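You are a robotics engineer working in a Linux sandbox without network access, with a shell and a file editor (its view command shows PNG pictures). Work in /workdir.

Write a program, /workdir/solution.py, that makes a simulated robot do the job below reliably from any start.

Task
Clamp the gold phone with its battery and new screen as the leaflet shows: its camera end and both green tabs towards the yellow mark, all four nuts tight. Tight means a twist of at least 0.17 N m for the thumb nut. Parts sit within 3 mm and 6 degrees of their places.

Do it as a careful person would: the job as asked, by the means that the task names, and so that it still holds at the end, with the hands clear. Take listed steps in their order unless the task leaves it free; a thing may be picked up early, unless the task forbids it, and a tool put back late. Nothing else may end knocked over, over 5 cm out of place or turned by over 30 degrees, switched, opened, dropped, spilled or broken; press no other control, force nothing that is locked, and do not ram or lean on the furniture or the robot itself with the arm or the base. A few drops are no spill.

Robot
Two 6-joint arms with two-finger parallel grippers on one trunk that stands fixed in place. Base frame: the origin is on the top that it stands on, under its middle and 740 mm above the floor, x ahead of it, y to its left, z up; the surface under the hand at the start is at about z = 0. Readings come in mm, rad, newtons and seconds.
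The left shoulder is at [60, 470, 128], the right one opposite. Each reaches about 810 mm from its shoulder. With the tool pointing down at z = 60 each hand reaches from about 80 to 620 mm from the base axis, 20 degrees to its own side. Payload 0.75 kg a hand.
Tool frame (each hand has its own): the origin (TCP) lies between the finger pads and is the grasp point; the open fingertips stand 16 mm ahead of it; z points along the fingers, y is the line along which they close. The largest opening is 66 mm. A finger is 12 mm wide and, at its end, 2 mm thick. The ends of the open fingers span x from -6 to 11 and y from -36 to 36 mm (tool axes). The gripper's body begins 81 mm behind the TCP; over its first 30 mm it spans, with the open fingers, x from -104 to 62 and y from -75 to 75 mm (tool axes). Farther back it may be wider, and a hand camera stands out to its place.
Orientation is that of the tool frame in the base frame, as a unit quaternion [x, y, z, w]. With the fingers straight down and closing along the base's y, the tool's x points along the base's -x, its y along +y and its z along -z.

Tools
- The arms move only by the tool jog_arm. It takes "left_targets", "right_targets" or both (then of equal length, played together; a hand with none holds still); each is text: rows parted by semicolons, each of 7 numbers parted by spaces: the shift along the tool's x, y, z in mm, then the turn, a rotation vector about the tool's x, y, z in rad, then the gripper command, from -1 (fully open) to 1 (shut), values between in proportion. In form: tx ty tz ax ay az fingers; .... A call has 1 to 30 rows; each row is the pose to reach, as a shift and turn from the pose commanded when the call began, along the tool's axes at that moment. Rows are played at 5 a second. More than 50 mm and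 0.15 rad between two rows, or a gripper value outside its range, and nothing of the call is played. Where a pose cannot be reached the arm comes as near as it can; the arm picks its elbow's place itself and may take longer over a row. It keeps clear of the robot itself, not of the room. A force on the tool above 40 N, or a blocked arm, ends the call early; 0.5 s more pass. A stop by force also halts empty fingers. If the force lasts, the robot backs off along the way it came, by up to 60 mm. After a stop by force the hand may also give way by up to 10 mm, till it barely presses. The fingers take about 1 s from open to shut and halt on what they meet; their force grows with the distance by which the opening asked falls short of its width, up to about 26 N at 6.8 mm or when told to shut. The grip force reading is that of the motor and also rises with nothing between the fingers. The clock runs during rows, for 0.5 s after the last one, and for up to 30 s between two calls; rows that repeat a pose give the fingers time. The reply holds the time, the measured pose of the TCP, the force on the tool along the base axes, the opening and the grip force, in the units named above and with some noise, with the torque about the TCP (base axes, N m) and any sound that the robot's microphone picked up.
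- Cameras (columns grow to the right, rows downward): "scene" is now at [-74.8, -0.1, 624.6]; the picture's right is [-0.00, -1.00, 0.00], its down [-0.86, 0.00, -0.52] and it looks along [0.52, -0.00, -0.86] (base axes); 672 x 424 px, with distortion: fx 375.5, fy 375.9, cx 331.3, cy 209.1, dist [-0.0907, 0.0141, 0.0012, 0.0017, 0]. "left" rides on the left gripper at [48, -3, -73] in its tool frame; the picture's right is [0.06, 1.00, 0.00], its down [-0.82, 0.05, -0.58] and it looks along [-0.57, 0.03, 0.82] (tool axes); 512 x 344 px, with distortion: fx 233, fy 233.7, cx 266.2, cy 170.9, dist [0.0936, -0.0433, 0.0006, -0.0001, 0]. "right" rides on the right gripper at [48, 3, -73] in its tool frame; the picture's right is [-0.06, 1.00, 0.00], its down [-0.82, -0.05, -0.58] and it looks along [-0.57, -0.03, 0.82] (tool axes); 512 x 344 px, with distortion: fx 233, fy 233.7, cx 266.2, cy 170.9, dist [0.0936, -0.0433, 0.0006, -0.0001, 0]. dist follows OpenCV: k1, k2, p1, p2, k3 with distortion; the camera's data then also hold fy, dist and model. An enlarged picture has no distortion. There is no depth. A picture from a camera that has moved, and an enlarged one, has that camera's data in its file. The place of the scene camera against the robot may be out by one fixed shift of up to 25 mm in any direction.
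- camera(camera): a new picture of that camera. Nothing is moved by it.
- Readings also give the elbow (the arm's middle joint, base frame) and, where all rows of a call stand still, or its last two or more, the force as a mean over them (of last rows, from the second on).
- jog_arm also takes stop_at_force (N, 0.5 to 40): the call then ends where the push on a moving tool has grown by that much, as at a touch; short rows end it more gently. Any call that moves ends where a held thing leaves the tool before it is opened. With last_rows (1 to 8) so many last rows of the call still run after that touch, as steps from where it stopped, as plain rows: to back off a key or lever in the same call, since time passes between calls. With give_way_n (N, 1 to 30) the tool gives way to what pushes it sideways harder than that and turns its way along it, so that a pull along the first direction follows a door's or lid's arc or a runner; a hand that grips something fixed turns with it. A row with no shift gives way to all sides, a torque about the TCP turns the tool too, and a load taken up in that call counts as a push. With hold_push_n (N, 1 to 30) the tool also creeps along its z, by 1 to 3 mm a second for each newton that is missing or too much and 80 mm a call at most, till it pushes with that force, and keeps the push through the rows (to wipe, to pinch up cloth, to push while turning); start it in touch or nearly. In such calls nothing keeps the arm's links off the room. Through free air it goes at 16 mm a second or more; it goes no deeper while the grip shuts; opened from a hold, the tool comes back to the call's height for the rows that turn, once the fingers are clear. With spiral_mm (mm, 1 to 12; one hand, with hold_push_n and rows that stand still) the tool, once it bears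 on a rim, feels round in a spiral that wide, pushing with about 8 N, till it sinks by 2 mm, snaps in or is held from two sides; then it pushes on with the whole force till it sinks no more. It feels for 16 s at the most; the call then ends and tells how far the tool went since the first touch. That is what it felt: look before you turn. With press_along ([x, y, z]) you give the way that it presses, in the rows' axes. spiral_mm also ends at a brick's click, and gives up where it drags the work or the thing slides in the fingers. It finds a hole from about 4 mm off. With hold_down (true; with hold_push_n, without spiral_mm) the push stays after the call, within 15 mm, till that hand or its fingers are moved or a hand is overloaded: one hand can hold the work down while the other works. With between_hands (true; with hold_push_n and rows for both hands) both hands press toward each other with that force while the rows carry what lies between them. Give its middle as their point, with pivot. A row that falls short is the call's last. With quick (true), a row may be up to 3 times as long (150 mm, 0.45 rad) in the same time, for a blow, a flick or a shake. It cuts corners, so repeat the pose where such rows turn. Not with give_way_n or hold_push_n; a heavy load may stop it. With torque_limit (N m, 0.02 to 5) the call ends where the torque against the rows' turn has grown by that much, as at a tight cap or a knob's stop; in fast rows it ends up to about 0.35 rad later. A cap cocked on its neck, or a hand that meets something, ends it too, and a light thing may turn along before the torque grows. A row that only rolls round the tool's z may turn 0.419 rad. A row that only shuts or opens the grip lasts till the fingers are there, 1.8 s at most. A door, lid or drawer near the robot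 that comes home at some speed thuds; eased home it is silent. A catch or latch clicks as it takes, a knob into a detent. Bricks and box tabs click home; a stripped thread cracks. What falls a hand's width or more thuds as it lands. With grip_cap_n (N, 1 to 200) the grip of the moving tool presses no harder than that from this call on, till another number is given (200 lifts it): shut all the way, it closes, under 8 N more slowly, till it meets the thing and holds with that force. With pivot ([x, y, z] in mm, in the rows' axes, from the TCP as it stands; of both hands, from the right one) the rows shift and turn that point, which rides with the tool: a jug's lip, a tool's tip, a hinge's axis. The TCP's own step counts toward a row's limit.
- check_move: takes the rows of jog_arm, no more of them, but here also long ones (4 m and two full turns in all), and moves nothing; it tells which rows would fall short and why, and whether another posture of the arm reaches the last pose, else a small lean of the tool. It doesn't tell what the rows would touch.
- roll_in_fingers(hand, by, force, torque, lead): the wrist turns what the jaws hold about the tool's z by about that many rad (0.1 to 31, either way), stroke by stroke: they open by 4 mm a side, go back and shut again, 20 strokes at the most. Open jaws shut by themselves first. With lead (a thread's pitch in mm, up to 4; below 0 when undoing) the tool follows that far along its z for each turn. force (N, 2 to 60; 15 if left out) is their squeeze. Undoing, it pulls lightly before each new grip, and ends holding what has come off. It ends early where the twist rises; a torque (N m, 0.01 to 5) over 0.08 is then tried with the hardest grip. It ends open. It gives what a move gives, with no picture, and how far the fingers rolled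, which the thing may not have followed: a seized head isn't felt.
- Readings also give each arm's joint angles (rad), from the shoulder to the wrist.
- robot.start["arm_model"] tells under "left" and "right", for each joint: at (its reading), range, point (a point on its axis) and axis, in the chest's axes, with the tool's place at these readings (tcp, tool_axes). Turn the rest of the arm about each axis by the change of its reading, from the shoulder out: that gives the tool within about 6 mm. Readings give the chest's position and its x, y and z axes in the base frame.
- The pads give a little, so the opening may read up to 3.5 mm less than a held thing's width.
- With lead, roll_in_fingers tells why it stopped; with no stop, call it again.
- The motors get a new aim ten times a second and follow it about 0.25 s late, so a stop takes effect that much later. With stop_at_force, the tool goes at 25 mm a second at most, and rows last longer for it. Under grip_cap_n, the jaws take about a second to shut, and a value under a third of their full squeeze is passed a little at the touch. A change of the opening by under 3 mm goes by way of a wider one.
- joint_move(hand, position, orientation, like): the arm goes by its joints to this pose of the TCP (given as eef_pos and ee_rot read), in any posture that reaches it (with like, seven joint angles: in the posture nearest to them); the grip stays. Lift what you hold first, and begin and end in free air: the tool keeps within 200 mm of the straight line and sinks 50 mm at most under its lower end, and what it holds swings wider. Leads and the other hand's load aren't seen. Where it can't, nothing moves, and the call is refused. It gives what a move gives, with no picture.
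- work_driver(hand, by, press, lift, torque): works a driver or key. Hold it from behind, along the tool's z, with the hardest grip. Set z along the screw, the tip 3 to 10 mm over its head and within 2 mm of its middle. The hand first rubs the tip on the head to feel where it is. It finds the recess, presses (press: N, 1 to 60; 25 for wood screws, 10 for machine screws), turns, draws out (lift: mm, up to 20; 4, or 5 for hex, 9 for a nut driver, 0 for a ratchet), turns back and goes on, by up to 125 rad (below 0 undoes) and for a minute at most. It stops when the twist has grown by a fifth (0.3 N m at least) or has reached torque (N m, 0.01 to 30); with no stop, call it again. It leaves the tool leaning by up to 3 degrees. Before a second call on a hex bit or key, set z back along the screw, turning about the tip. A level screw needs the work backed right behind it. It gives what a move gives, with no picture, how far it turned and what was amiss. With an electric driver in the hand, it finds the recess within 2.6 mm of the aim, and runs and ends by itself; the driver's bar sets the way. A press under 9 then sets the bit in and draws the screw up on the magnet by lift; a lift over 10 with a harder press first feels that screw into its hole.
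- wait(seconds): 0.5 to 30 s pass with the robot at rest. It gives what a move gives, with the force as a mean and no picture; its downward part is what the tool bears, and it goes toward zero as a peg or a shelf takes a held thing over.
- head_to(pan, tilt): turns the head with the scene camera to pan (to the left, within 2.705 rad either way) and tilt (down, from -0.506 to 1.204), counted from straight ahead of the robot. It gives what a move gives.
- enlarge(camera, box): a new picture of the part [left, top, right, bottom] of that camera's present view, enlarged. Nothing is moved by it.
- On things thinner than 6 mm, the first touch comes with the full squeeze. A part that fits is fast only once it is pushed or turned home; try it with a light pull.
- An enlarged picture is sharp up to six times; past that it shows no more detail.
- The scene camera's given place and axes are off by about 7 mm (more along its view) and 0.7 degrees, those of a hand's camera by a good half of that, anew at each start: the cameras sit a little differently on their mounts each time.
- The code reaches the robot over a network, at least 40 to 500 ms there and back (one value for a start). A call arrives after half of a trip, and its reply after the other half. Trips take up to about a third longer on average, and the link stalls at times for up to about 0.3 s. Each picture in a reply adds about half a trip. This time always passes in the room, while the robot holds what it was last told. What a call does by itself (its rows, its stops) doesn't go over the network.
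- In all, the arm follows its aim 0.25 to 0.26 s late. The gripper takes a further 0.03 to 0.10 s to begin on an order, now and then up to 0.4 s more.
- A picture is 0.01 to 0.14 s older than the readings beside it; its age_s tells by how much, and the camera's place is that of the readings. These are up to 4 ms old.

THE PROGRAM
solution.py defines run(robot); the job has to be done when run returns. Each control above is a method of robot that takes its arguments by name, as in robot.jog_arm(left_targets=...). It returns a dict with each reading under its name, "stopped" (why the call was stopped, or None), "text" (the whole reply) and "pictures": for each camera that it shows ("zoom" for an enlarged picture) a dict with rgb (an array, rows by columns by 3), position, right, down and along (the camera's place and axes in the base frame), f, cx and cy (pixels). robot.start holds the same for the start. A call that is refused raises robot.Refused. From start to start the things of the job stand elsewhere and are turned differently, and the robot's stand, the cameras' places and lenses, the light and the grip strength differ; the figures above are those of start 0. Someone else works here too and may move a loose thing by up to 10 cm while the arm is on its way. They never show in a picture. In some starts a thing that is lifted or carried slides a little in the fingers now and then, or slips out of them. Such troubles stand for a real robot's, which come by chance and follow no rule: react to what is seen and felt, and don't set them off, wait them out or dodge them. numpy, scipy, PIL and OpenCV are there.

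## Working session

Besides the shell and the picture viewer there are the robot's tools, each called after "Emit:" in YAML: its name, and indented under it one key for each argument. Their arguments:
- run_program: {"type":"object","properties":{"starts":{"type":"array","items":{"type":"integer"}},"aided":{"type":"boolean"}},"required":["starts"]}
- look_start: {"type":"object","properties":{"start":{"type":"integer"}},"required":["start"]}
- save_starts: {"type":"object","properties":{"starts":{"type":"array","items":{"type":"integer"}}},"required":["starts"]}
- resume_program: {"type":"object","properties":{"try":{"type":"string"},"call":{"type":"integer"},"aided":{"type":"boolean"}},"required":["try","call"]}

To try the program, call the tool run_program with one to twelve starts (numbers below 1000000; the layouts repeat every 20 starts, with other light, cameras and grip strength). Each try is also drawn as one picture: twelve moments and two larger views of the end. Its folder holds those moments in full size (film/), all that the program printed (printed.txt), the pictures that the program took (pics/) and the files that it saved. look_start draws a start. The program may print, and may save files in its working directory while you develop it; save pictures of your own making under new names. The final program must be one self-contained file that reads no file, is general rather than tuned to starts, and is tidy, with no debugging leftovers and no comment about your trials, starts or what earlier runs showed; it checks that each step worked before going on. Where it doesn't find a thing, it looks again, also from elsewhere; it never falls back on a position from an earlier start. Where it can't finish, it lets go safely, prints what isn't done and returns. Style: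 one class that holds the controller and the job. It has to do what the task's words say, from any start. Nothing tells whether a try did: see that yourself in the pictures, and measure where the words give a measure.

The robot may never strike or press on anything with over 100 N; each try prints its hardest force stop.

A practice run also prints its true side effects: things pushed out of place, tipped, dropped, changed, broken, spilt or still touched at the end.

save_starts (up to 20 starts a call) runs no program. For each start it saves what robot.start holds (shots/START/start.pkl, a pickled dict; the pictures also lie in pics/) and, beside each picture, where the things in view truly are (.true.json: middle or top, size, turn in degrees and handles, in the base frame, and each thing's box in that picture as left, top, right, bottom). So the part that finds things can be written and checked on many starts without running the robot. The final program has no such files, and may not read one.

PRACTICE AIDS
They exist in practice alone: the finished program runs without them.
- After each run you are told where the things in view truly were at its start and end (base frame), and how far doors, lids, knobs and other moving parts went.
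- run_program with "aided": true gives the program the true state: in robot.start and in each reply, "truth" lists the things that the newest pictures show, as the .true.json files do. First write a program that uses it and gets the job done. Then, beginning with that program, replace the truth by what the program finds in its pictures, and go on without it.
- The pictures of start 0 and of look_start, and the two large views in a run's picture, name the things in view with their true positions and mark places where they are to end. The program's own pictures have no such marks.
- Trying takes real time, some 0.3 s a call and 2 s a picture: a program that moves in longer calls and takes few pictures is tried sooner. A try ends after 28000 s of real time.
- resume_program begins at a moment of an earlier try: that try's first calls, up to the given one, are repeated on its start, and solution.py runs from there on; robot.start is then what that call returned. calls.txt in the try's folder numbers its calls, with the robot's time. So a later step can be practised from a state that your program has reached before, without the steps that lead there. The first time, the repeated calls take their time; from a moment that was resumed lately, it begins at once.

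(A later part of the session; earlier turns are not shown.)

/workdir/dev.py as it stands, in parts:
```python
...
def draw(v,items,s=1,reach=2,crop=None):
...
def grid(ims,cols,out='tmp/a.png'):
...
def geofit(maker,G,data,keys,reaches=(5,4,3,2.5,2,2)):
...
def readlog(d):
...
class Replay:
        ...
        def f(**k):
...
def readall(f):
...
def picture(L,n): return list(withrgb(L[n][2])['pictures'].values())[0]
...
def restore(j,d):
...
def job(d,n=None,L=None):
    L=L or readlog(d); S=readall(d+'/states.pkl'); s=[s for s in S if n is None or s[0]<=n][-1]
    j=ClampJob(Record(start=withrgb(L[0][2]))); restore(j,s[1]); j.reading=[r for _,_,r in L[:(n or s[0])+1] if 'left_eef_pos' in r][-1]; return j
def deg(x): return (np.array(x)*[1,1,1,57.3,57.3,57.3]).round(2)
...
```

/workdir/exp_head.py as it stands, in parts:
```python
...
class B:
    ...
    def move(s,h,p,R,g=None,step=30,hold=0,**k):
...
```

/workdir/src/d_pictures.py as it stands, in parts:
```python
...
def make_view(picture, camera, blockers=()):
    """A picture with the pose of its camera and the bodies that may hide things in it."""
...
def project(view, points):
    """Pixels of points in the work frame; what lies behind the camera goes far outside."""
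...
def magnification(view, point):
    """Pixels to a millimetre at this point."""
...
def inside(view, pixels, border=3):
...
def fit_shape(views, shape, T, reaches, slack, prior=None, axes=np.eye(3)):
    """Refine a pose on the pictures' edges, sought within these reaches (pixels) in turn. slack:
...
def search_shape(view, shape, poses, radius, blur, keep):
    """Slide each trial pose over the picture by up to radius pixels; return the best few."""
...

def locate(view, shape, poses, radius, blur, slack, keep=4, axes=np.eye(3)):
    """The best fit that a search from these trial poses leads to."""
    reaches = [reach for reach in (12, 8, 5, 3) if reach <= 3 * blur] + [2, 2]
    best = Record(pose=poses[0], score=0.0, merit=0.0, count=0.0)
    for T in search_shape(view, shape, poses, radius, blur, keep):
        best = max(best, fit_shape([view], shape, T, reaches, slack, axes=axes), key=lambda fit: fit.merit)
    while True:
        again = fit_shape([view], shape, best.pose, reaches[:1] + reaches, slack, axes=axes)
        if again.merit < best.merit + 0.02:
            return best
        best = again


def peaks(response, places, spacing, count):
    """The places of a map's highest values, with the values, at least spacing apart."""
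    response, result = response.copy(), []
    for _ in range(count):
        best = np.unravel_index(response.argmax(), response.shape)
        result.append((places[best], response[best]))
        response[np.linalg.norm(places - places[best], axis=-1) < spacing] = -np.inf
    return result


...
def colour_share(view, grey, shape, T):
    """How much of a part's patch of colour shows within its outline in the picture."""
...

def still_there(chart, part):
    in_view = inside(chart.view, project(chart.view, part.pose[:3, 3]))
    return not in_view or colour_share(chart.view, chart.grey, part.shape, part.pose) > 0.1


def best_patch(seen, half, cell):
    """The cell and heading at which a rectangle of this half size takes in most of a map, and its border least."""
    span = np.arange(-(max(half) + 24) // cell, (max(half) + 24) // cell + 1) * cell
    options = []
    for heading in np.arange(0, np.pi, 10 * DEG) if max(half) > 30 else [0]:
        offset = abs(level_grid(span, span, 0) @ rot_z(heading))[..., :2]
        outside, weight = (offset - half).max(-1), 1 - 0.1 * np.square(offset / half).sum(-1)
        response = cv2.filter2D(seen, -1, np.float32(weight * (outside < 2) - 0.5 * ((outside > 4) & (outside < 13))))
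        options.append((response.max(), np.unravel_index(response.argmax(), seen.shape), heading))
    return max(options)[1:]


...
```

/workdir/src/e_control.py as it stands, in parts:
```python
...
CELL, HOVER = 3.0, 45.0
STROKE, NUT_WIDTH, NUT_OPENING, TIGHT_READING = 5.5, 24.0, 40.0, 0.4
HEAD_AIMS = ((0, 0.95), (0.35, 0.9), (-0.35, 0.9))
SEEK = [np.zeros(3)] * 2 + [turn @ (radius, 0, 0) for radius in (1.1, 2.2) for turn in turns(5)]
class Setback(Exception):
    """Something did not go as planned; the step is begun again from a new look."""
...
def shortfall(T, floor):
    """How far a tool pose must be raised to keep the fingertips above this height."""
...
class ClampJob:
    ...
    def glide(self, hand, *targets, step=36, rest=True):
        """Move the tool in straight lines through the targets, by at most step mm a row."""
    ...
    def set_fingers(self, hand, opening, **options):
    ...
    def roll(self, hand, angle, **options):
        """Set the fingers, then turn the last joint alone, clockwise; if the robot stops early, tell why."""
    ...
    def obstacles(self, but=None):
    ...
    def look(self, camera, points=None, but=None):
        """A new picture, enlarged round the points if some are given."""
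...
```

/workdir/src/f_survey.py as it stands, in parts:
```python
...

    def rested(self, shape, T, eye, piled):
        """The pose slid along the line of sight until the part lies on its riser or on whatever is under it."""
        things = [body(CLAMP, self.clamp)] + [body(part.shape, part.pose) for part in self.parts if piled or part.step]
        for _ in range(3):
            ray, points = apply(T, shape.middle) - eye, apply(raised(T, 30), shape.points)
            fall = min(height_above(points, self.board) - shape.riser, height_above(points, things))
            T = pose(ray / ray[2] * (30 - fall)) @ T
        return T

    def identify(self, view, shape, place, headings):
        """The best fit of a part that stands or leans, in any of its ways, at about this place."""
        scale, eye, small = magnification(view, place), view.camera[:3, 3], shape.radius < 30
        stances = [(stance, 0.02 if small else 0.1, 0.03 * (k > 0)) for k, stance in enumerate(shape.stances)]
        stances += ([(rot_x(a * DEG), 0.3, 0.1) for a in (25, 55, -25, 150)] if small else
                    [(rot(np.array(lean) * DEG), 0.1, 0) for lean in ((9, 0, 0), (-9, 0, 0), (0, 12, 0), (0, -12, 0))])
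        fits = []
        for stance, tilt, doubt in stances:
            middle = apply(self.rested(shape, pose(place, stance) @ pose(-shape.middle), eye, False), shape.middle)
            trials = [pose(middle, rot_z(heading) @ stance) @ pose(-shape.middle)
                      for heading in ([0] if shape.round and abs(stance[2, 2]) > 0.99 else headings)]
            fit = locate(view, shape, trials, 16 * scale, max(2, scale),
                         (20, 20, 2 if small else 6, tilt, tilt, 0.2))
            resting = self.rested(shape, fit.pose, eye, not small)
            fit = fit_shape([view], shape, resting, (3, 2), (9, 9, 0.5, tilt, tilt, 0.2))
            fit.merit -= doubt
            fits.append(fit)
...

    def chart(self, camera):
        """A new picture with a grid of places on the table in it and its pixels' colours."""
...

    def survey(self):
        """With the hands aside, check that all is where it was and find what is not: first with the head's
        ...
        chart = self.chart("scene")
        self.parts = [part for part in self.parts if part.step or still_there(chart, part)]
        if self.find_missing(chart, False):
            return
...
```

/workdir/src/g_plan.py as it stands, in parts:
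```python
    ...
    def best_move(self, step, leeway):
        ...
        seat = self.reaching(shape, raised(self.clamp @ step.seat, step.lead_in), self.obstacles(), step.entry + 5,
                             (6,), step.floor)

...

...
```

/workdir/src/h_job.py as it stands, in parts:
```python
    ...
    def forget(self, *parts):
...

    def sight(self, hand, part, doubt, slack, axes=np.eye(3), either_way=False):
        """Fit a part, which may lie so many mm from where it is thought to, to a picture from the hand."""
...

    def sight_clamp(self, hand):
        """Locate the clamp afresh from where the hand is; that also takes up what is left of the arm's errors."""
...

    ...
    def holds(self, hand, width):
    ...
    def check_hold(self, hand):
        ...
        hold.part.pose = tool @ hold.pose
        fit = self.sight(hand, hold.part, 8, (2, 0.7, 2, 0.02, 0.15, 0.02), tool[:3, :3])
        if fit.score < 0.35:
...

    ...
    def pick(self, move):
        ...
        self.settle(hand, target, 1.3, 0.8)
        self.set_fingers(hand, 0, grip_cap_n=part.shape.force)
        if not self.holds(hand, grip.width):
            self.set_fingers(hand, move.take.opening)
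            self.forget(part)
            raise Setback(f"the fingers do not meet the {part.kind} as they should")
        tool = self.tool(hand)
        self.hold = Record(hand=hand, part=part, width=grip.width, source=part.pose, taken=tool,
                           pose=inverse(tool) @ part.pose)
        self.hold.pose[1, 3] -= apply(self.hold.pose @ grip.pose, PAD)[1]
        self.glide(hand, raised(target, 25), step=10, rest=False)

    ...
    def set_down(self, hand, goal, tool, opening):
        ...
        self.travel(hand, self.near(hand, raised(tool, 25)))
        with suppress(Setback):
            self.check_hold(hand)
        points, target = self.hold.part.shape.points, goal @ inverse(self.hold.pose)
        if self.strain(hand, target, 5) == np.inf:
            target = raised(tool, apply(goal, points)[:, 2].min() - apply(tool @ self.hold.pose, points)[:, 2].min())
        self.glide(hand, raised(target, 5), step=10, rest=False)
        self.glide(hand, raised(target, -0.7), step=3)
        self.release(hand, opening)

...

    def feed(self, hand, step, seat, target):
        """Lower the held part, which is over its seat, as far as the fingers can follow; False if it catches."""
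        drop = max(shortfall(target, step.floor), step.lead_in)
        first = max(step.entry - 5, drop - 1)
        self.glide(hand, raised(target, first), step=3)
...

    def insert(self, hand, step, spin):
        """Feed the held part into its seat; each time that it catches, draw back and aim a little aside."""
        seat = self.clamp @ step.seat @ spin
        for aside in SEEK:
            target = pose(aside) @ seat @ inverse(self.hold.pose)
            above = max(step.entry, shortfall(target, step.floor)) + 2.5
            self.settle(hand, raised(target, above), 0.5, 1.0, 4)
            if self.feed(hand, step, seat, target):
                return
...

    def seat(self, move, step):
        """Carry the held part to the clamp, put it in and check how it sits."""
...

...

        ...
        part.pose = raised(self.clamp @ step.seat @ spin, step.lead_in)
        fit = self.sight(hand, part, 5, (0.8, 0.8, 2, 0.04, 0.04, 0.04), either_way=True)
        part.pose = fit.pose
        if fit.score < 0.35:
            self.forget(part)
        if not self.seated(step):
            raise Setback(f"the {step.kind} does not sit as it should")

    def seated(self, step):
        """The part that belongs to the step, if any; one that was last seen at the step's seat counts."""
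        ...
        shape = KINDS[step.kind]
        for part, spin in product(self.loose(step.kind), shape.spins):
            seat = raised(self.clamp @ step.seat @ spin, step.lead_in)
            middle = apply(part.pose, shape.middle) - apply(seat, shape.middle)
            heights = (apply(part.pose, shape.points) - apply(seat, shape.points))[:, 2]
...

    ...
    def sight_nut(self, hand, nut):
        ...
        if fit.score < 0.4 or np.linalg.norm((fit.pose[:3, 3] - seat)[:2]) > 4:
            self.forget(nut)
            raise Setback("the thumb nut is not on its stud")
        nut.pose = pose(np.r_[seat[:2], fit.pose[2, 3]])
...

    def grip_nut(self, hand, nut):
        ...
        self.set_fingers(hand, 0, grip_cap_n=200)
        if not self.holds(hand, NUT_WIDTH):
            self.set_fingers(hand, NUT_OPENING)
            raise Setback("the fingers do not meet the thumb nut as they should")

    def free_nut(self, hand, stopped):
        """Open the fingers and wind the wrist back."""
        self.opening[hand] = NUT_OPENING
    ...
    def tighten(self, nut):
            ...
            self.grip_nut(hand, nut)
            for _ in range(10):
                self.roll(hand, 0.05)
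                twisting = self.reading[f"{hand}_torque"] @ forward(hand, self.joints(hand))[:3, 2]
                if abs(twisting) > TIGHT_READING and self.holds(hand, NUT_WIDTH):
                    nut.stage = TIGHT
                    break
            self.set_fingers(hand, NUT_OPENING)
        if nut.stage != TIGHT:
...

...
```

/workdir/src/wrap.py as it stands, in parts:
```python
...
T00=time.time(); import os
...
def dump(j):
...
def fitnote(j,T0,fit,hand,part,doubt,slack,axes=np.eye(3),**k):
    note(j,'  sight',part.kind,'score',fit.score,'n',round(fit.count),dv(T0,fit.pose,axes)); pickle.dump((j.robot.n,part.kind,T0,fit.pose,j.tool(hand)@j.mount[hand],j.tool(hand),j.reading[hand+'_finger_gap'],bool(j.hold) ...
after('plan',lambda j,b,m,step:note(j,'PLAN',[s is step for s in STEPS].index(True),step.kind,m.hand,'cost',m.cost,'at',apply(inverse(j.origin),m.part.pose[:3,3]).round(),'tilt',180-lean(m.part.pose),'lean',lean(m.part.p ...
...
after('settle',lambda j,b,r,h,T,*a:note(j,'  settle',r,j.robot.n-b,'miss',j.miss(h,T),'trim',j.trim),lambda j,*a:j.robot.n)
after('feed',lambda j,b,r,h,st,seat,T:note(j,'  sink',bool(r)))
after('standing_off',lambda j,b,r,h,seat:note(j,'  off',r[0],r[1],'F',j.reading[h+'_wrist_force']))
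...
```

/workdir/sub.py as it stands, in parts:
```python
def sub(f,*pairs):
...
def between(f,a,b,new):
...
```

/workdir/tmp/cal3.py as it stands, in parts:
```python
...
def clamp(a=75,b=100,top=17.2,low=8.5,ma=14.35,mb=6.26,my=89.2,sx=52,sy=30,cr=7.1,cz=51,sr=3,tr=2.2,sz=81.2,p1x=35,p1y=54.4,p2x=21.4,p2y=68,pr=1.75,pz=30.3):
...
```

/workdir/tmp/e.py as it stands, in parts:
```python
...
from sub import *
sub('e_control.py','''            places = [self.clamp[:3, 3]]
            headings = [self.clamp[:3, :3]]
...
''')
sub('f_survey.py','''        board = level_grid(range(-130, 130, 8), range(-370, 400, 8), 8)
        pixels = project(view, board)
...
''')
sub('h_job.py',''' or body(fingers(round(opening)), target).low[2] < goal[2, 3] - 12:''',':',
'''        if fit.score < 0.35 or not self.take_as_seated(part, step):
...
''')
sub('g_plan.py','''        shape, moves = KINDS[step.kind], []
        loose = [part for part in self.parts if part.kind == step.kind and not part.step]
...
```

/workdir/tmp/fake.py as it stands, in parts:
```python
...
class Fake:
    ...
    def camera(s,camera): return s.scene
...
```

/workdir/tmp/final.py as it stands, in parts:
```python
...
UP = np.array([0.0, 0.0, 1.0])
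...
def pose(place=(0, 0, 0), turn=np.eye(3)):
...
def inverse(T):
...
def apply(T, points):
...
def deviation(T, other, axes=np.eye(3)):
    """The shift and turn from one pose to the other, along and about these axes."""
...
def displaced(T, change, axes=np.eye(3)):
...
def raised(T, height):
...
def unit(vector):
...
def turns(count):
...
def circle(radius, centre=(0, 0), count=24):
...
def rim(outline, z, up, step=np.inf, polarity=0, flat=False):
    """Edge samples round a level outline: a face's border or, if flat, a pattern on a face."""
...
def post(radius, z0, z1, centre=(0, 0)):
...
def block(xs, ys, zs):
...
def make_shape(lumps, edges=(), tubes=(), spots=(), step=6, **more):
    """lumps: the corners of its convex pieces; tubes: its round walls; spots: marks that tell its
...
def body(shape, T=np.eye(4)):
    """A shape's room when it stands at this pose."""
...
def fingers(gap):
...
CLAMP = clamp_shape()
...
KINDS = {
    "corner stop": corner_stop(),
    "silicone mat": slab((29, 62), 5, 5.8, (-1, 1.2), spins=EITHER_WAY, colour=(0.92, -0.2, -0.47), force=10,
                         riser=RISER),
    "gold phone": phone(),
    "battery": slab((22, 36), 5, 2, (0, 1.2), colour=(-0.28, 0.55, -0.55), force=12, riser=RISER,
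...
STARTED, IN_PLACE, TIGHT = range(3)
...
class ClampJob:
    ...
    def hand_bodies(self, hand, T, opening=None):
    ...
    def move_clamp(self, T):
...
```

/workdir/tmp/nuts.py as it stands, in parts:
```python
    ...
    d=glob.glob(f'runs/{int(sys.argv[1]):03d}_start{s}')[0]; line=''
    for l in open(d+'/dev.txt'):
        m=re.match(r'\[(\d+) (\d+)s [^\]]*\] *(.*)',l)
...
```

View /workdir/tmp/a.png

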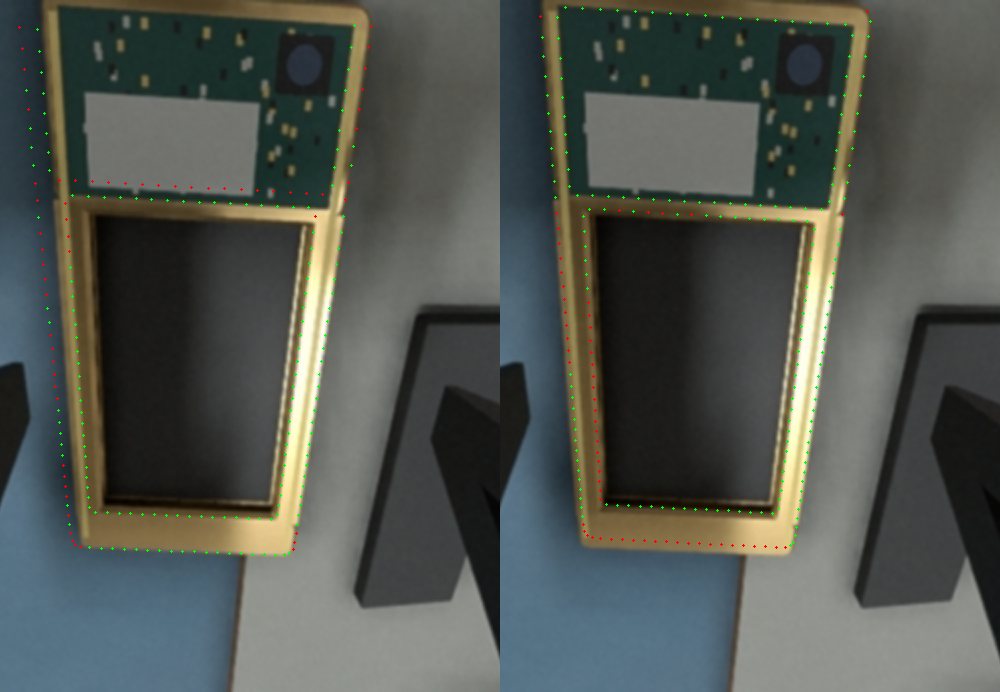

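```bash
cd /workdir && ./sum.sh 20 2 212 222; ./sum.sh 20 1 818 824; python3 - <<'E'
from sub import *
between('d_pictures.py','def locate(','def peaks(','''def polish(view, shape, best, reaches, slack, axes):
    """Fit again from beside, before and behind, since a fit can lock on to a neighbouring edge."""
    size = 7 / magnification(view, apply(best.pose, shape.middle))
    depth = unit(apply(best.pose, shape.middle) - view.camera[:3, 3]) * min(2 * max(slack[:3]), 3 * size)
    nudges = [np.zeros(3), depth, -depth] + [turn[:, 0] * size for turn in turns(4)]
    while best.score < 0.85:
        again = max((fit_shape([view], shape, pose(nudge) @ best.pose, reaches, slack, best.pose, axes)
                     for nudge in nudges), key=lambda fit: fit.merit)
        if again.merit < best.merit + 0.02:
            break
        best = again
    return best


def locate(view, shape, poses, radius, blur, slack, keep=4, axes=np.eye(3)):
    """The best fit that a search from these trial poses leads to."""
    reaches = [reach for reach in (12, 8, 5, 3) if reach <= 3 * blur] + [2, 2]
    best = Record(pose=poses[0], score=0.0, merit=0.0, count=0.0)
    for T in search_shape(view, shape, poses, radius, blur, keep):
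        best = max(best, fit_shape([view], shape, T, reaches, slack, axes=axes), key=lambda fit: fit.merit)
    while True:
        again = fit_shape([view], shape, best.pose, reaches[:1] + reaches, slack, axes=axes)
        if again.merit < best.merit + 0.02:
            return best
        best = again


def refit(view, shape, T, doubt, slack, axes=np.eye(3), either_way=False):
    """Fit a part that may lie so many mm from this pose and, if either_way, may lie the other way round."""
    scale = magnification(view, apply(T, shape.middle))
    reaches = (max(3 * scale // 2, 4), 4, 3, 2, 2)
    axis = axes[:, np.argmax(slack[3:])] * max(slack[3:])
    trials = [displaced(T, np.r_[0, 0, 0, axis * k]) for k in np.linspace(-1.5, 1.5, 7)]
    fit = fit_shape([view], shape, T, reaches, slack, axes=axes)
    found = locate(view, shape, trials, doubt * scale, max(2, scale), slack, axes=axes)
    fit = polish(view, shape, found if found.score > fit.score + 0.04 else fit, reaches[1:], slack, axes)
    if either_way:
        twin = fit_shape([view], shape, fit.pose @ shape.twin, reaches, slack, axes=axes)
        return twin if twin.merit > fit.merit + 0.12 else fit
    return fit


''')
between('h_job.py','    def sight(self','    def sight_clamp(','''    def sight(self, camera, part, doubt, slack, **options):
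        """Fit a part, which may lie so many mm from where it is thought to, to a new picture."""
        room = body(part.shape, part.pose)
        view = self.look(camera, block(*zip(room.low - doubt, room.high + doubt)), part)
        return refit(view, part.shape, part.pose, doubt, slack, **options)

    def on_clamp(self, part):
        return (abs(apply(inverse(self.clamp) @ part.pose, part.shape.middle) - UP * 70) < (75, 100, 50)).all()

''')
sub('h_job.py','0.02, 0.15, 0.02), tool[:3, :3])','0.02, 0.15, 0.02), axes=tool[:3, :3])',
'''        fit = self.sight(hand, part, 5, (0.8, 0.8, 2, 0.04, 0.04, 0.04), either_way=True)
        part.pose = fit.pose
        if fit.score < 0.35:
            self.forget(part)
        if not self.seated(step):
''','''        fit = self.sight(hand, part, 6, SEATED_SLACK, either_way=not part.shape.round)
        if fit.score < 0.45:
            raise Setback(f"the {step.kind} can't be made out in its seat")
        part.pose = fit.pose
        if not self.seated(step):
''',
'''            self.forget(nut)
            raise Setback("the thumb nut is not on its stud")''','''            nut.step = None
            raise Setback("the thumb nut can't be made out on its stud")''',
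'''        self.set_fingers(hand, 0, grip_cap_n=part.shape.force)
        if not self.holds(hand, grip.width):
''','''        self.set_fingers(hand, 0, grip_cap_n=part.shape.force)
        for _ in range(2):
            if self.reading[f"{hand}_finger_gap"] < grip.width / 2 and part.pose[2, 3] > 4:
                part.pose, target = raised(part.pose, -4), raised(target, -4)
                self.set_fingers(hand, move.take.opening)
                self.glide(hand, target, step=3)
                self.set_fingers(hand, 0)
        if not self.holds(hand, grip.width):
''',
'''        self.glide(hand, raised(target, 5), step=10, rest=False)
        self.glide(hand, raised(target, -0.7), step=3)
        self.release''','''        with suppress(Setback):
            self.glide(hand, raised(target, 5), step=10, rest=False)
            self.glide(hand, raised(target, -0.7), step=3)
        self.release''',
'''        drop = max(shortfall(target, step.floor), step.lead_in)
        first''','''        floor = seat[2, 3] + step.floor
        drop = max(shortfall(target, floor), step.lead_in)
        first''','shortfall(target, step.floor), step.lead_in','shortfall(target, floor), step.lead_in',
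'shortfall(target, step.floor)) + 2.5','shortfall(target, floor)) + 2.5',
'''        seat = self.clamp @ step.seat @ spin
        for aside''','''        seat, floor = self.clamp @ step.seat @ spin, self.clamp[2, 3] + step.floor
        for aside''',
'''    def feed(self, hand, step, seat, target):''','''    def feed(self, hand, step, seat, floor, target):''','''        floor = seat[2, 3] + step.floor
''','','self.feed(hand, step, seat, target)','self.feed(hand, step, seat, floor, target)',
'''            for _ in range(10):
                self.roll(hand, 0.05)
''','''            for _ in range(16):
                self.roll(hand, 0.06)
''','''                if abs(twisting) > TIGHT_READING and self.holds(hand, NUT_WIDTH):
                    nut.stage = TIGHT
                    break
''','''                if not self.holds(hand, NUT_WIDTH):
                    break
                if -twisting > TIGHT_READING:
                    nut.stage = TIGHT
                    break
''')
sub('e_control.py','5.5, 24.0, 40.0, 0.4\n','5.5, 24.0, 40.0, 0.36\nSEATED_SLACK = (1.5, 1.5, 2, 0.04, 0.04, 0.04)\n')
sub('g_plan.py','(6,), step.floor)','(6,), self.clamp[2, 3] + step.floor + leeway)',
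'''self.loose(step.kind)
        starts''','''self.loose(step.kind)
        loose = [part for part in loose if self.on_clamp(part)] or loose
        starts''')
sub('f_survey.py','''        self.parts = [part for part in self.parts if part.step or still_there(chart, part)]
''','''        self.forget(*(part for part in self.parts if not part.step and not self.still_there(chart, part)))
''','''    def survey(self):''','''    def still_there(self, chart, part):
        if self.on_clamp(part):
            fit = self.sight("scene", part, 6, SEATED_SLACK)
            if fit.score < 0.4:
                return False
            part.pose = fit.pose
        in_view = inside(chart.view, project(chart.view, part.pose[:3, 3]))
        return not in_view or colour_share(chart.view, chart.grey, part.shape, part.pose) > 0.1

    def survey(self):''',
'def rested(self, shape, T, eye, piled):','def rested(self, shape, T, eye, riser, piled):','self.board) - shape.riser,','self.board) - riser,',
'lies on its riser or','lies on a riser this high or',
'pose(-shape.middle), eye, False), shape.middle)','pose(-shape.middle), eye, shape.riser, False),\n                           shape.middle)',
'''            resting = self.rested(shape, fit.pose, eye, not small)
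            fit = fit_shape([view], shape, resting, (3, 2), (9, 9, 0.5, tilt, tilt, 0.2))
''','''            rests = [self.rested(shape, fit.pose, eye, riser, not small) for riser in {shape.riser, 0}]
            fit = max((fit_shape([view], shape, T, (3, 2), (9, 9, 0.5, tilt, tilt, 0.2)) for T in rests),
                      key=lambda fit: fit.merit + 0.005 * fit.pose[2, 3])
''')
between('d_pictures.py','def still_there(','def best_patch(','')
sub('wrap.py',"lambda j,b,r,h,st,seat,T:","lambda j,b,r,*a:","""; pickle.dump((j.robot.n,part.kind,T0,fit.pose,j.tool(hand)@j.mount[hand],j.tool(hand),j.reading[hand+'_finger_gap'],bool(j.hold),fit.score),FITS); FITS.flush()""",
"""; sc=hand=='scene'; pickle.dump((j.robot.n,part.kind,T0,fit.pose,j.scene.camera if sc else j.tool(hand)@j.mount[hand],pose((0,0,-900)) if sc else j.tool(hand),9 if sc else j.reading[hand+'_finger_gap'],bool(j.hold),fit.score),FITS); FITS.flush()""")
E
cat > tmp/refit.py <<'E'
from dev import *
import collections
S=collections.defaultdict(list); T00=time.time()
for s in sys.argv[2:]:
    d=f'runs/{sys.argv[1]}_start{s}'; L=readlog(d); ST=readall(d+'/states.pkl'); j=job(d,None,L); k=0
    for n,kind,T0,T,cam,tool,gap,held,score in readall(d+'/fits.pkl'):
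        if score>0.8 or (kind=='thumb nut' and score>0.68 and n%4): continue
        restore(j,[x for x in ST if x[0]<n][-1][1]); sh=KINDS[kind]
        me=min([p for p in j.parts if p.kind==kind],key=lambda p:np.linalg.norm(p.pose[:3,3]-T0[:3,3])+100*bool(p.step and kind!='thumb nut'))
        v=make_view(picture(L,n),cam,j.obstacles(me)+[body(fingers(round(gap)),tool)]); seat=np.hypot(*T0[:2,3])<80; t=time.time()
        if held: f=refit(v,sh,T0,8,(2,.7,2,.02,.15,.02),tool[:3,:3])
        elif seat: f=refit(v,sh,T0,6,(0.5, 0.5, 4, 0.02, 0.02, 0.02) if me.step else SEATED_SLACK,either_way=not sh.round)
        else: f=refit(v,sh,T0,16,(8, 8, 1.5 if sh.radius < 30 else 5, 0.08, 0.08, 0.1),either_way=True)
        key='held' if held else 'seat' if seat else 'loose'; S[kind,key].append((score,f.score,time.time()-t)); x=deviation(T,f.pose)
        if np.linalg.norm(x[:3])>1.5 or f.score<0.45: print(s,n,kind,key,round(score,2),round(f.score,2),deg(x).round(1),'vs prior',deg(deviation(T0,f.pose)).round(1)[:3])
for k in sorted(S): print(k,len(S[k]),np.min(S[k],0)[:2],np.mean(S[k],0))
E
python3 -m tmp.refit 020 0 2 4 12 14
```

```text
212 settle True 4 miss [0.19 0.15 0.67] trim [0.76 -1.13 1.18]
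214 sight battery score 0.94 n 79 [0.2 -0.1 -0.5 -0.2 0.7 0.]
214 off [0.61 -0.01 4.65] 5.24 F [-1.4, 3.4, -1.3]
214 sink True
215 fingers 50 gap 50.4 force 0.1
217 sight battery score 0.73 n 60 [0. 0.4 3.1 -0.5 -0.8 0.2]
217 SETBACK in seat the battery does not sit as it should
220 SURVEY 20
220 PLAN 6 battery right cost 1.21 at [323. -11. 32.] tilt 1 lean 1 0 seat
222 sight battery score 0.93 n 76 [1.1 -2.5 -1.3 0.2 0.7 -0.4]
222 PLAN 7 new screen left cost 0.03 at [418. 204. 17.] tilt 1 lean 1 0 seat
2 
819 clamp [2.8 -2.6 2.6 0.1 0. -0.5]
820 sight thumb nut score 0.71 n 49 [-0.9 1.6 0.8 0.2 -0.2 -0.]
820 nut height 1.14
822 settle True 2 miss [-0.75 0.13 1.75] trim [-1.21 -0.36 0.6]
823 fingers 0 gap 0.0 force 20.5
824 fingers 40.0 gap 40.0 force 0.1
824 SETBACK in tighten the fingers do not meet the thumb nut as they should
1 
0 150 corner stop loose 0.06 0.06 [0. 0. 0. 0. 0. 0.] vs prior [-0.  -0.4  0. ]
0 307 cross bar loose 0.61 0.84 [ 2.8 -2.2 -0.3 -1.7 -2.6  0.1] vs prior [ 9.5 -6.  -4. ]
0 374 buffer ring loose 0.66 0.81 [-0.3  0.6  2.4 -0.4 -0.1 -0. ] vs prior [ 0.3 -1.5  3.2]
0 394 buffer ring seat 0.37 0.9 [ 0.6 -0.8  3.8  0.4  0.8 -0. ] vs prior [ 0.4 -0.6  2.9]
0 415 buffer ring seat 0.43 0.79 [-1.4 -1.5  2.  -0.8  0.3 -0. ] vs prior [-1.5 -1.6  1.4]
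0 482 thumb nut seat 0.36 0.67 [  -0.7   -0.6  -14.9 -155.1   89.6    1.3] vs prior [-1.5 -0.4 -0.9]
0 626 thumb nut held 0.31 0.32 [-0.7 -1.5  1.3 -1.5  0.9 -0. ] vs prior [2.6 3.4 2.5]
2 199 gold phone seat 0.62 0.78 [ 0.5  0.5  1.8  1.4 -0.2 -0. ] vs prior [ 0.8 -0.4  0.8]
2 423 buffer ring seat 0.32 0.89 [ 0.7 -0.6  3.2  0.9 -0.4  0. ] vs prior [ 0.8 -0.4  2.8]
2 432 buffer ring loose 0.22 0.22 [0. 0. 0. 0. 0. 0.] vs prior [-17.2   0.4   0. ]
2 443 buffer ring loose 0.23 0.23 [0. 0. 0. 0. 0. 0.] vs prior [-16.4   1.3   0.1]
2 454 buffer ring loose 0.22 0.22 [0. 0. 0. 0. 0. 0.] vs prior [-16.6  -0.    0. ]
2 465 buffer ring loose 0.2 0.2 [0. 0. 0. 0. 0. 0.] vs prior [-15.4   7.7  -0. ]
2 476 buffer ring loose 0.22 0.22 [0. 0. 0. 0. 0. 0.] vs prior [-16.9   6.4   0.1]
2 526 buffer ring loose 0.01 0.01 [0. 0. 0. 0. 0. 0.] vs prior [ 0.4 -0.1 -0. ]
2 551 buffer ring seat 0.62 0.8 [-1.   1.   3.3  0.6  0.4  0. ] vs prior [-1.4  1.2  2.2]
4 221 gold phone loose 0.64 0.88 [ 1.9 -4.  -7.  -2.  -0.  -0.6] vs prior [ 8.1  6.1 -9.9]
4 233 gold phone loose 0.64 0.73 [ 1.9 -2.6 -6.7 -3.6 -0.5 -0.9] vs prior [ 8.2  7.5 -9.7]
4 245 gold phone loose 0.63 0.74 [ 2.  -2.7 -6.8 -3.6 -0.4 -0.8] vs prior [ 7.7  7.8 -9.6]
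4 257 gold phone loose 0.64 0.75 [ 1.9 -4.8 -7.1 -1.   0.3 -0.4] vs prior [  7.9   5.2 -10. ]
4 294 gold phone loose 0.62 0.84 [ 2.  -4.  -6.9 -1.9 -0.1 -0.5] vs prior [  8.1   6.2 -10. ]
4 306 gold phone loose 0.63 0.74 [ 2.  -2.7 -6.7 -3.6 -0.7 -0.8] vs prior [  8.2   7.6 -10. ]
12 63 corner stop loose 0.11 0.11 [0. 0. 0. 0. 0. 0.] vs prior [-14.4   1.4   0. ]
12 408 buffer ring seat 0.24 0.84 [ 0.4 -0.5  3.4 -0.1  0.3 -0. ] vs prior [ 0.6 -0.2  3.3]
12 509 buffer ring seat 0.66 0.69 [   0.8    1.    -1.    -0.     2.2 -180. ] vs prior [-0.   1.3  0. ]
14 210 gold phone held 0.58 0.64 [ 0.   2.4  0.6 -1.1 -0.   0.1] vs prior [-0.   2.4  0.8]
('battery', 'loose') 1 [0.8 0.8] [0.8  0.8  0.19]
('battery', 'seat') 2 [0.73 0.88] [0.74 0.88 0.19]
('buffer ring', 'held') 43 [0.52 0.55] [0.67 0.68 0.21]
('buffer ring', 'loose') 17 [0.01 0.01] [0.51 0.53 0.23]
('buffer ring', 'seat') 10 [0.24 0.62] [0.53 0.78 0.22]
('corner stop', 'held') 36 [0.68 0.68] [0.75 0.75 0.23]
('corner stop', 'loose') 9 [0.06 0.06] [0.62 0.62 0.24]
('corner stop', 'seat') 10 [0.66 0.67] [0.76 0.76 0.27]
('cross bar', 'held') 4 [0.72 0.72] [0.73 0.73 0.26]
('cross bar', 'loose') 1 [0.61 0.84] [0.61 0.84 0.3 ]
('cross bar', 'seat') 1 [0.79 0.79] [0.79 0.79 0.23]
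('gold phone', 'held') 6 [0.58 0.59] [0.67 0.68 0.36]
('gold phone', 'loose') 17 [0.62 0.63] [0.64 0.7  0.37]
('gold phone', 'seat') 2 [0.62 0.7 ] [0.66 0.74 0.46]
('pressure plate', 'held') 7 [0.57 0.59] [0.7  0.71 0.3 ]
('pressure plate', 'loose') 2 [0.71 0.71] [0.73 0.73 0.21]
('pressure plate', 'seat') 2 [0.74 0.76] [0.75 0.77 0.39]
('thumb nut', 'held') 8 [0.31 0.32] [0.67 0.67 0.21]
('thumb nut', 'seat') 23 [0.36 0.66] [0.71 0.73 0.23]
```

```bash
cd /workdir && cat > tmp/clampfit.py <<'E'
from dev import *
import re
ims=[]
for s in sys.argv[2:]:
    d=f'runs/{sys.argv[1]}_start{s}'; L=readlog(d); ST=readall(d+'/states.pkl'); j=job(d,None,L); out=[]
    for l in open(d+'/dev.txt'):
        m=re.match(r'\[(\d+) .*?\] +clamp \[(.*)\]',l)
        if not m: continue
        n=int(m[1]); restore(j,[x for x in ST if x[0]<n][-1][1]); j.move_clamp(np.eye(4)); j.reading=[r for _,_,r in L[:n+1] if 'left_eef_pos' in r][-1]; h=L[n][1]['camera']; tool=j.tool(h)
        F=[f for f in readall(d+'/fits.pkl') if f[0]==n-1 and f[7]]
        v=make_view(picture(L,n),tool@j.mount[h],j.obstacles(j)+j.hand_bodies(h,tool)[:1]+[body(KINDS[f[1]],f[3]) for f in F])
        f=fit_shape([v],CLAMP,np.eye(4),(5,3,2,1.5),(1.5,1.5,0.7,0.003,0.003,0.01)); old=np.array(m[2].split(),float)
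        if np.abs(old[:3]).max()>1.5 or np.abs(f.pose[:3,3]).max()>1.5 or f.score<.55: out.append(f'{n}{h[0]} {old[:3]}>{f.pose[:3,3].round(1)} {f.score:.2f}/{f.count:.0f}')
        if (s,n) in (('1',819),('1',788)): ims.append(draw(v,[(CLAMP,f.pose)],1))
    print(s,'; '.join(out).replace('  ',' '))
if ims: grid(ims,2)
E
python3 -m tmp.clampfit 020 0 1 2 3 8 12; python3 - <<'E'
from dev import *
data=[]
for s in (2,8,12,0,1):
    d=f'runs/020_start{s}'; L=readlog(d); F=readall(d+'/fits.pkl')
    for n,kind,T0,T,cam,tool,gap,held,score in F:
        if kind=='buffer ring' and not held and score>0.6 and np.hypot(*T0[:2,3])>110 and abs(T[2,2])>.99:
            tr=[t for t in L[n][2]['truth'] if 'ring' in t['name']]; z=min(tr,key=lambda t:abs(t['centre'][2]-5-apply(T,KINDS[kind].middle)[2]+5))['centre'][2]
            v=make_view(picture(L,n),cam,[body(fingers(round(gap)),tool)]); P=T.copy(); dz=(8.3 if z>10 else .3)+5-apply(T,KINDS[kind].middle)[2]
            if P[2,2]<0: P=P@KINDS[kind].spins[24]
            ray=P[:3,3]-cam[:3,3]; P=pose(P[:3,3]+ray/ray[2]*dz); data.append([v,P,(3,3,.3,.003,.003,.01)]); print(round(-dz,1),end=' ')
def ring2(R,zt,zb,r,zr,Rt):
    e=rim(circle(R,count=36),zt,1)+rim(circle(Rt,count=36),zb,-1)+rim(circle(r,count=16),zr,1,flat=True)
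    return make_shape([post(9,0,10)],e,[(0,0,Rt,0,10)])
G=geofit(ring2,dict(R=8.9,zt=9.4,zb=.6,r=3.4,zr=10.,Rt=8.95),data,['R','zt','zb','r','zr','Rt'])
E
```

```text
0 599r [ 1.2 1.6 -0.1]>[ 1.4 1.6 -0.1] 0.77/69
1 299l [-1.5 1.2 -1.1]>[-0.8 0.8 0.2] 0.37/80; 544l [-0.5 1.2 -1.3]>[-0.3 1.  0. ] 0.35/18; 785l [ 1.2 0.5 -0.7]>[ 1.5 0.4 -0.3] 0.76/79; 805l [ 2.2 0.5 -0.6]>[ 2.2 0.5 -0.3] 0.82/88; 819l [ 2.8 -2.6 2.6]>[0.8 0. 0.1] 0.27/33; 830l [ 1.9 1.8 -1. ]>[ 1.6 1.7 -0.6] 0.65/68
2 294r [-0.7 -2. -0.3]>[-0.7 -1.9 -0.2] 0.83/94
3 952r [-1.6 -0.7 -0.4]>[-1.4 -0.8 -0.2] 0.73/102
8 176l [-0.  0.1 -0.3]>[-0.1 0.1 0.1] 0.54/104; 265l [-0.1 -0.2 0. ]>[ 0.2 0.1 -0.1] 0.51/90; 483r [-0.5 -1.5 -0.2]>[-0.3 -1.5 -0.4] 0.79/75
12 390r [-0.9 1.7 0.1]>[-0.8 1.5 0. ] 0.83/69; 653r [-0.5 -0.1 -0.4]>[-0.6 -0.1 -0.1] 0.49/39
0.6 1.6 0.1 0.4 0.8 0.4 0.7 0.8 1.2 -0.1 0.5 1.1 -0.2 -0.2 0.2 1.6 0.7 -0.2 {'R': 9.03, 'zt': 9.18, 'zb': 0.22, 'r': 3.44, 'zr': 9.35, 'Rt': 8.99}
```

View /workdir/tmp/a.png

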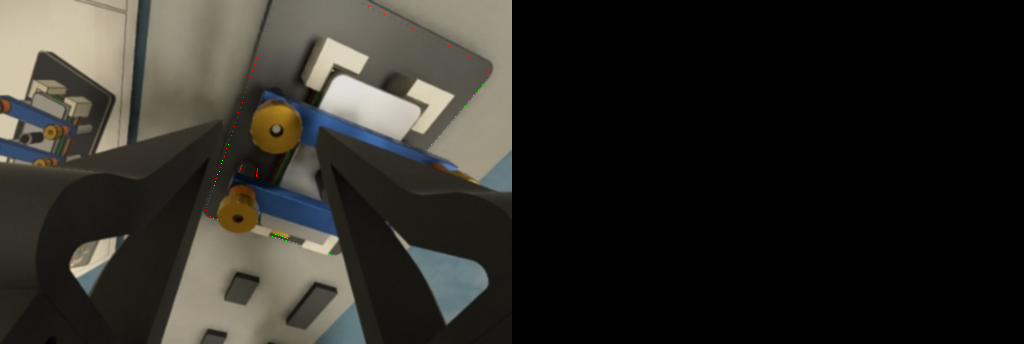

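```bash
cd /workdir && cat > tmp/offs.py <<'E'
import re,sys,glob,collections
import numpy as np
R=collections.defaultdict(list)
for d in sorted(glob.glob(f'runs/{sys.argv[1]}_*')):
    seq=[]
    for l in open(d+'/dev.txt'):
        m=re.match(r'\[(\d+) .*?\] +(.*)',l)
        if not m: continue
        t=m[2]
        if t.startswith('PLAN'): kind=re.match(r'PLAN \d+ (\w+ )?(\w+) (l|r)',t)[2]; seq=[]
        if t.startswith('off'): o=re.match(r'off \[(.*?)\] (\S+)',t); v=np.array(o[1].split(),float); seq.append((v,float(o[2])))
        if t.startswith('sink'):
            v,top=seq[0]; R[kind,t[5]].append(f'{top:.0f}({np.hypot(*v[:2]):.1f})' if t[5]=='F' else (top,np.hypot(*v[:2]),seq[-1][1])); seq=[]
for k in sorted(R): print(k,' '.join(R[k][:22]) if k[1]=='F' else f'{len(R[k])} first {np.percentile([x[0] for x in R[k]],[10,50,90]).round(1)} lat {np.percentile([x[1] for x in R[k]],[50,90]).round(1)} last {np.percentile([x[2] for x in R[k]],[10,50,90]).round(1)}')
E
python3 tmp/offs.py 020
```

```text
('bar', 'F') 29(0.7) 29(1.5) 30(0.1) 33(2.4) 29(0.2)
('bar', 'T') 12 first [24.3 25.8 27.8] lat [0.7 1.5] last [0.5 0.9 2.6]
('battery', 'F') 6(1.2) 7(1.1) 5(1.2) 8(1.1) 6(1.4) 5(1.1) 6(1.2)
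('battery', 'T') 6 first [5.5 6.2 7.3] lat [0.5 0.6] last [5.5 6.2 7.3]
('mat', 'T') 8 first [24.8 25.2 25.8] lat [0.5 0.8] last [4.9 7.8 9.3]
('nut', 'F') 19(1.0) 19(0.2) 19(0.8) 19(1.1) 19(1.0) 19(0.8) 19(1.4) 19(0.4) 19(2.0) 19(1.7) 20(1.3) 20(2.0) 19(0.7) 19(1.6) 19(1.2) 9(0.6) 9(0.4) 10(2.0) 9(0.5) 9(0.5) 10(1.4) 9(1.3)
('nut', 'T') 21 first [5.7 6.2 6.7] lat [0.6 1.2] last [5.7 6.2 6.7]
('pad', 'T') 6 first [ 6.3  7.5 10. ] lat [0.9 1.1] last [0.  0.4 2.3]
('phone', 'F') 23(0.3)
('phone', 'T') 7 first [19.2 20.4 20.8] lat [1.2 1.5] last [0.4 0.7 1.3]
('plate', 'F') 4(1.5) 3(1.0) 3(2.5)
('plate', 'T') 6 first [0.6 1.  2. ] lat [0.6 0.7] last [0.6 1.  2. ]
('ring', 'F') 19(1.2) 20(0.7) 20(0.7) 20(0.3) 20(0.9) 20(3.9) 20(2.4) 21(1.0) 19(1.2) 18(0.6) 20(0.7) 18(0.3) 20(0.8) 20(0.3) 20(1.6) 20(0.9) 21(0.4) 21(1.8) 20(3.1) 20(1.1) 20(0.3) 20(1.2)
('ring', 'T') 24 first [13.5 15.7 17.2] lat [0.9 1.6] last [0.9 2.  3.3]
('screen', 'T') 6 first [10.4 12.4 12.9] lat [0.6 1. ] last [2.4 4.  5.3]
('stop', 'F') 13(1.8) 11(0.3) 12(1.0)
('stop', 'T') 32 first [4.8 6.9 8.3] lat [0.5 0.9] last [0.7 1.1 1.6]
```

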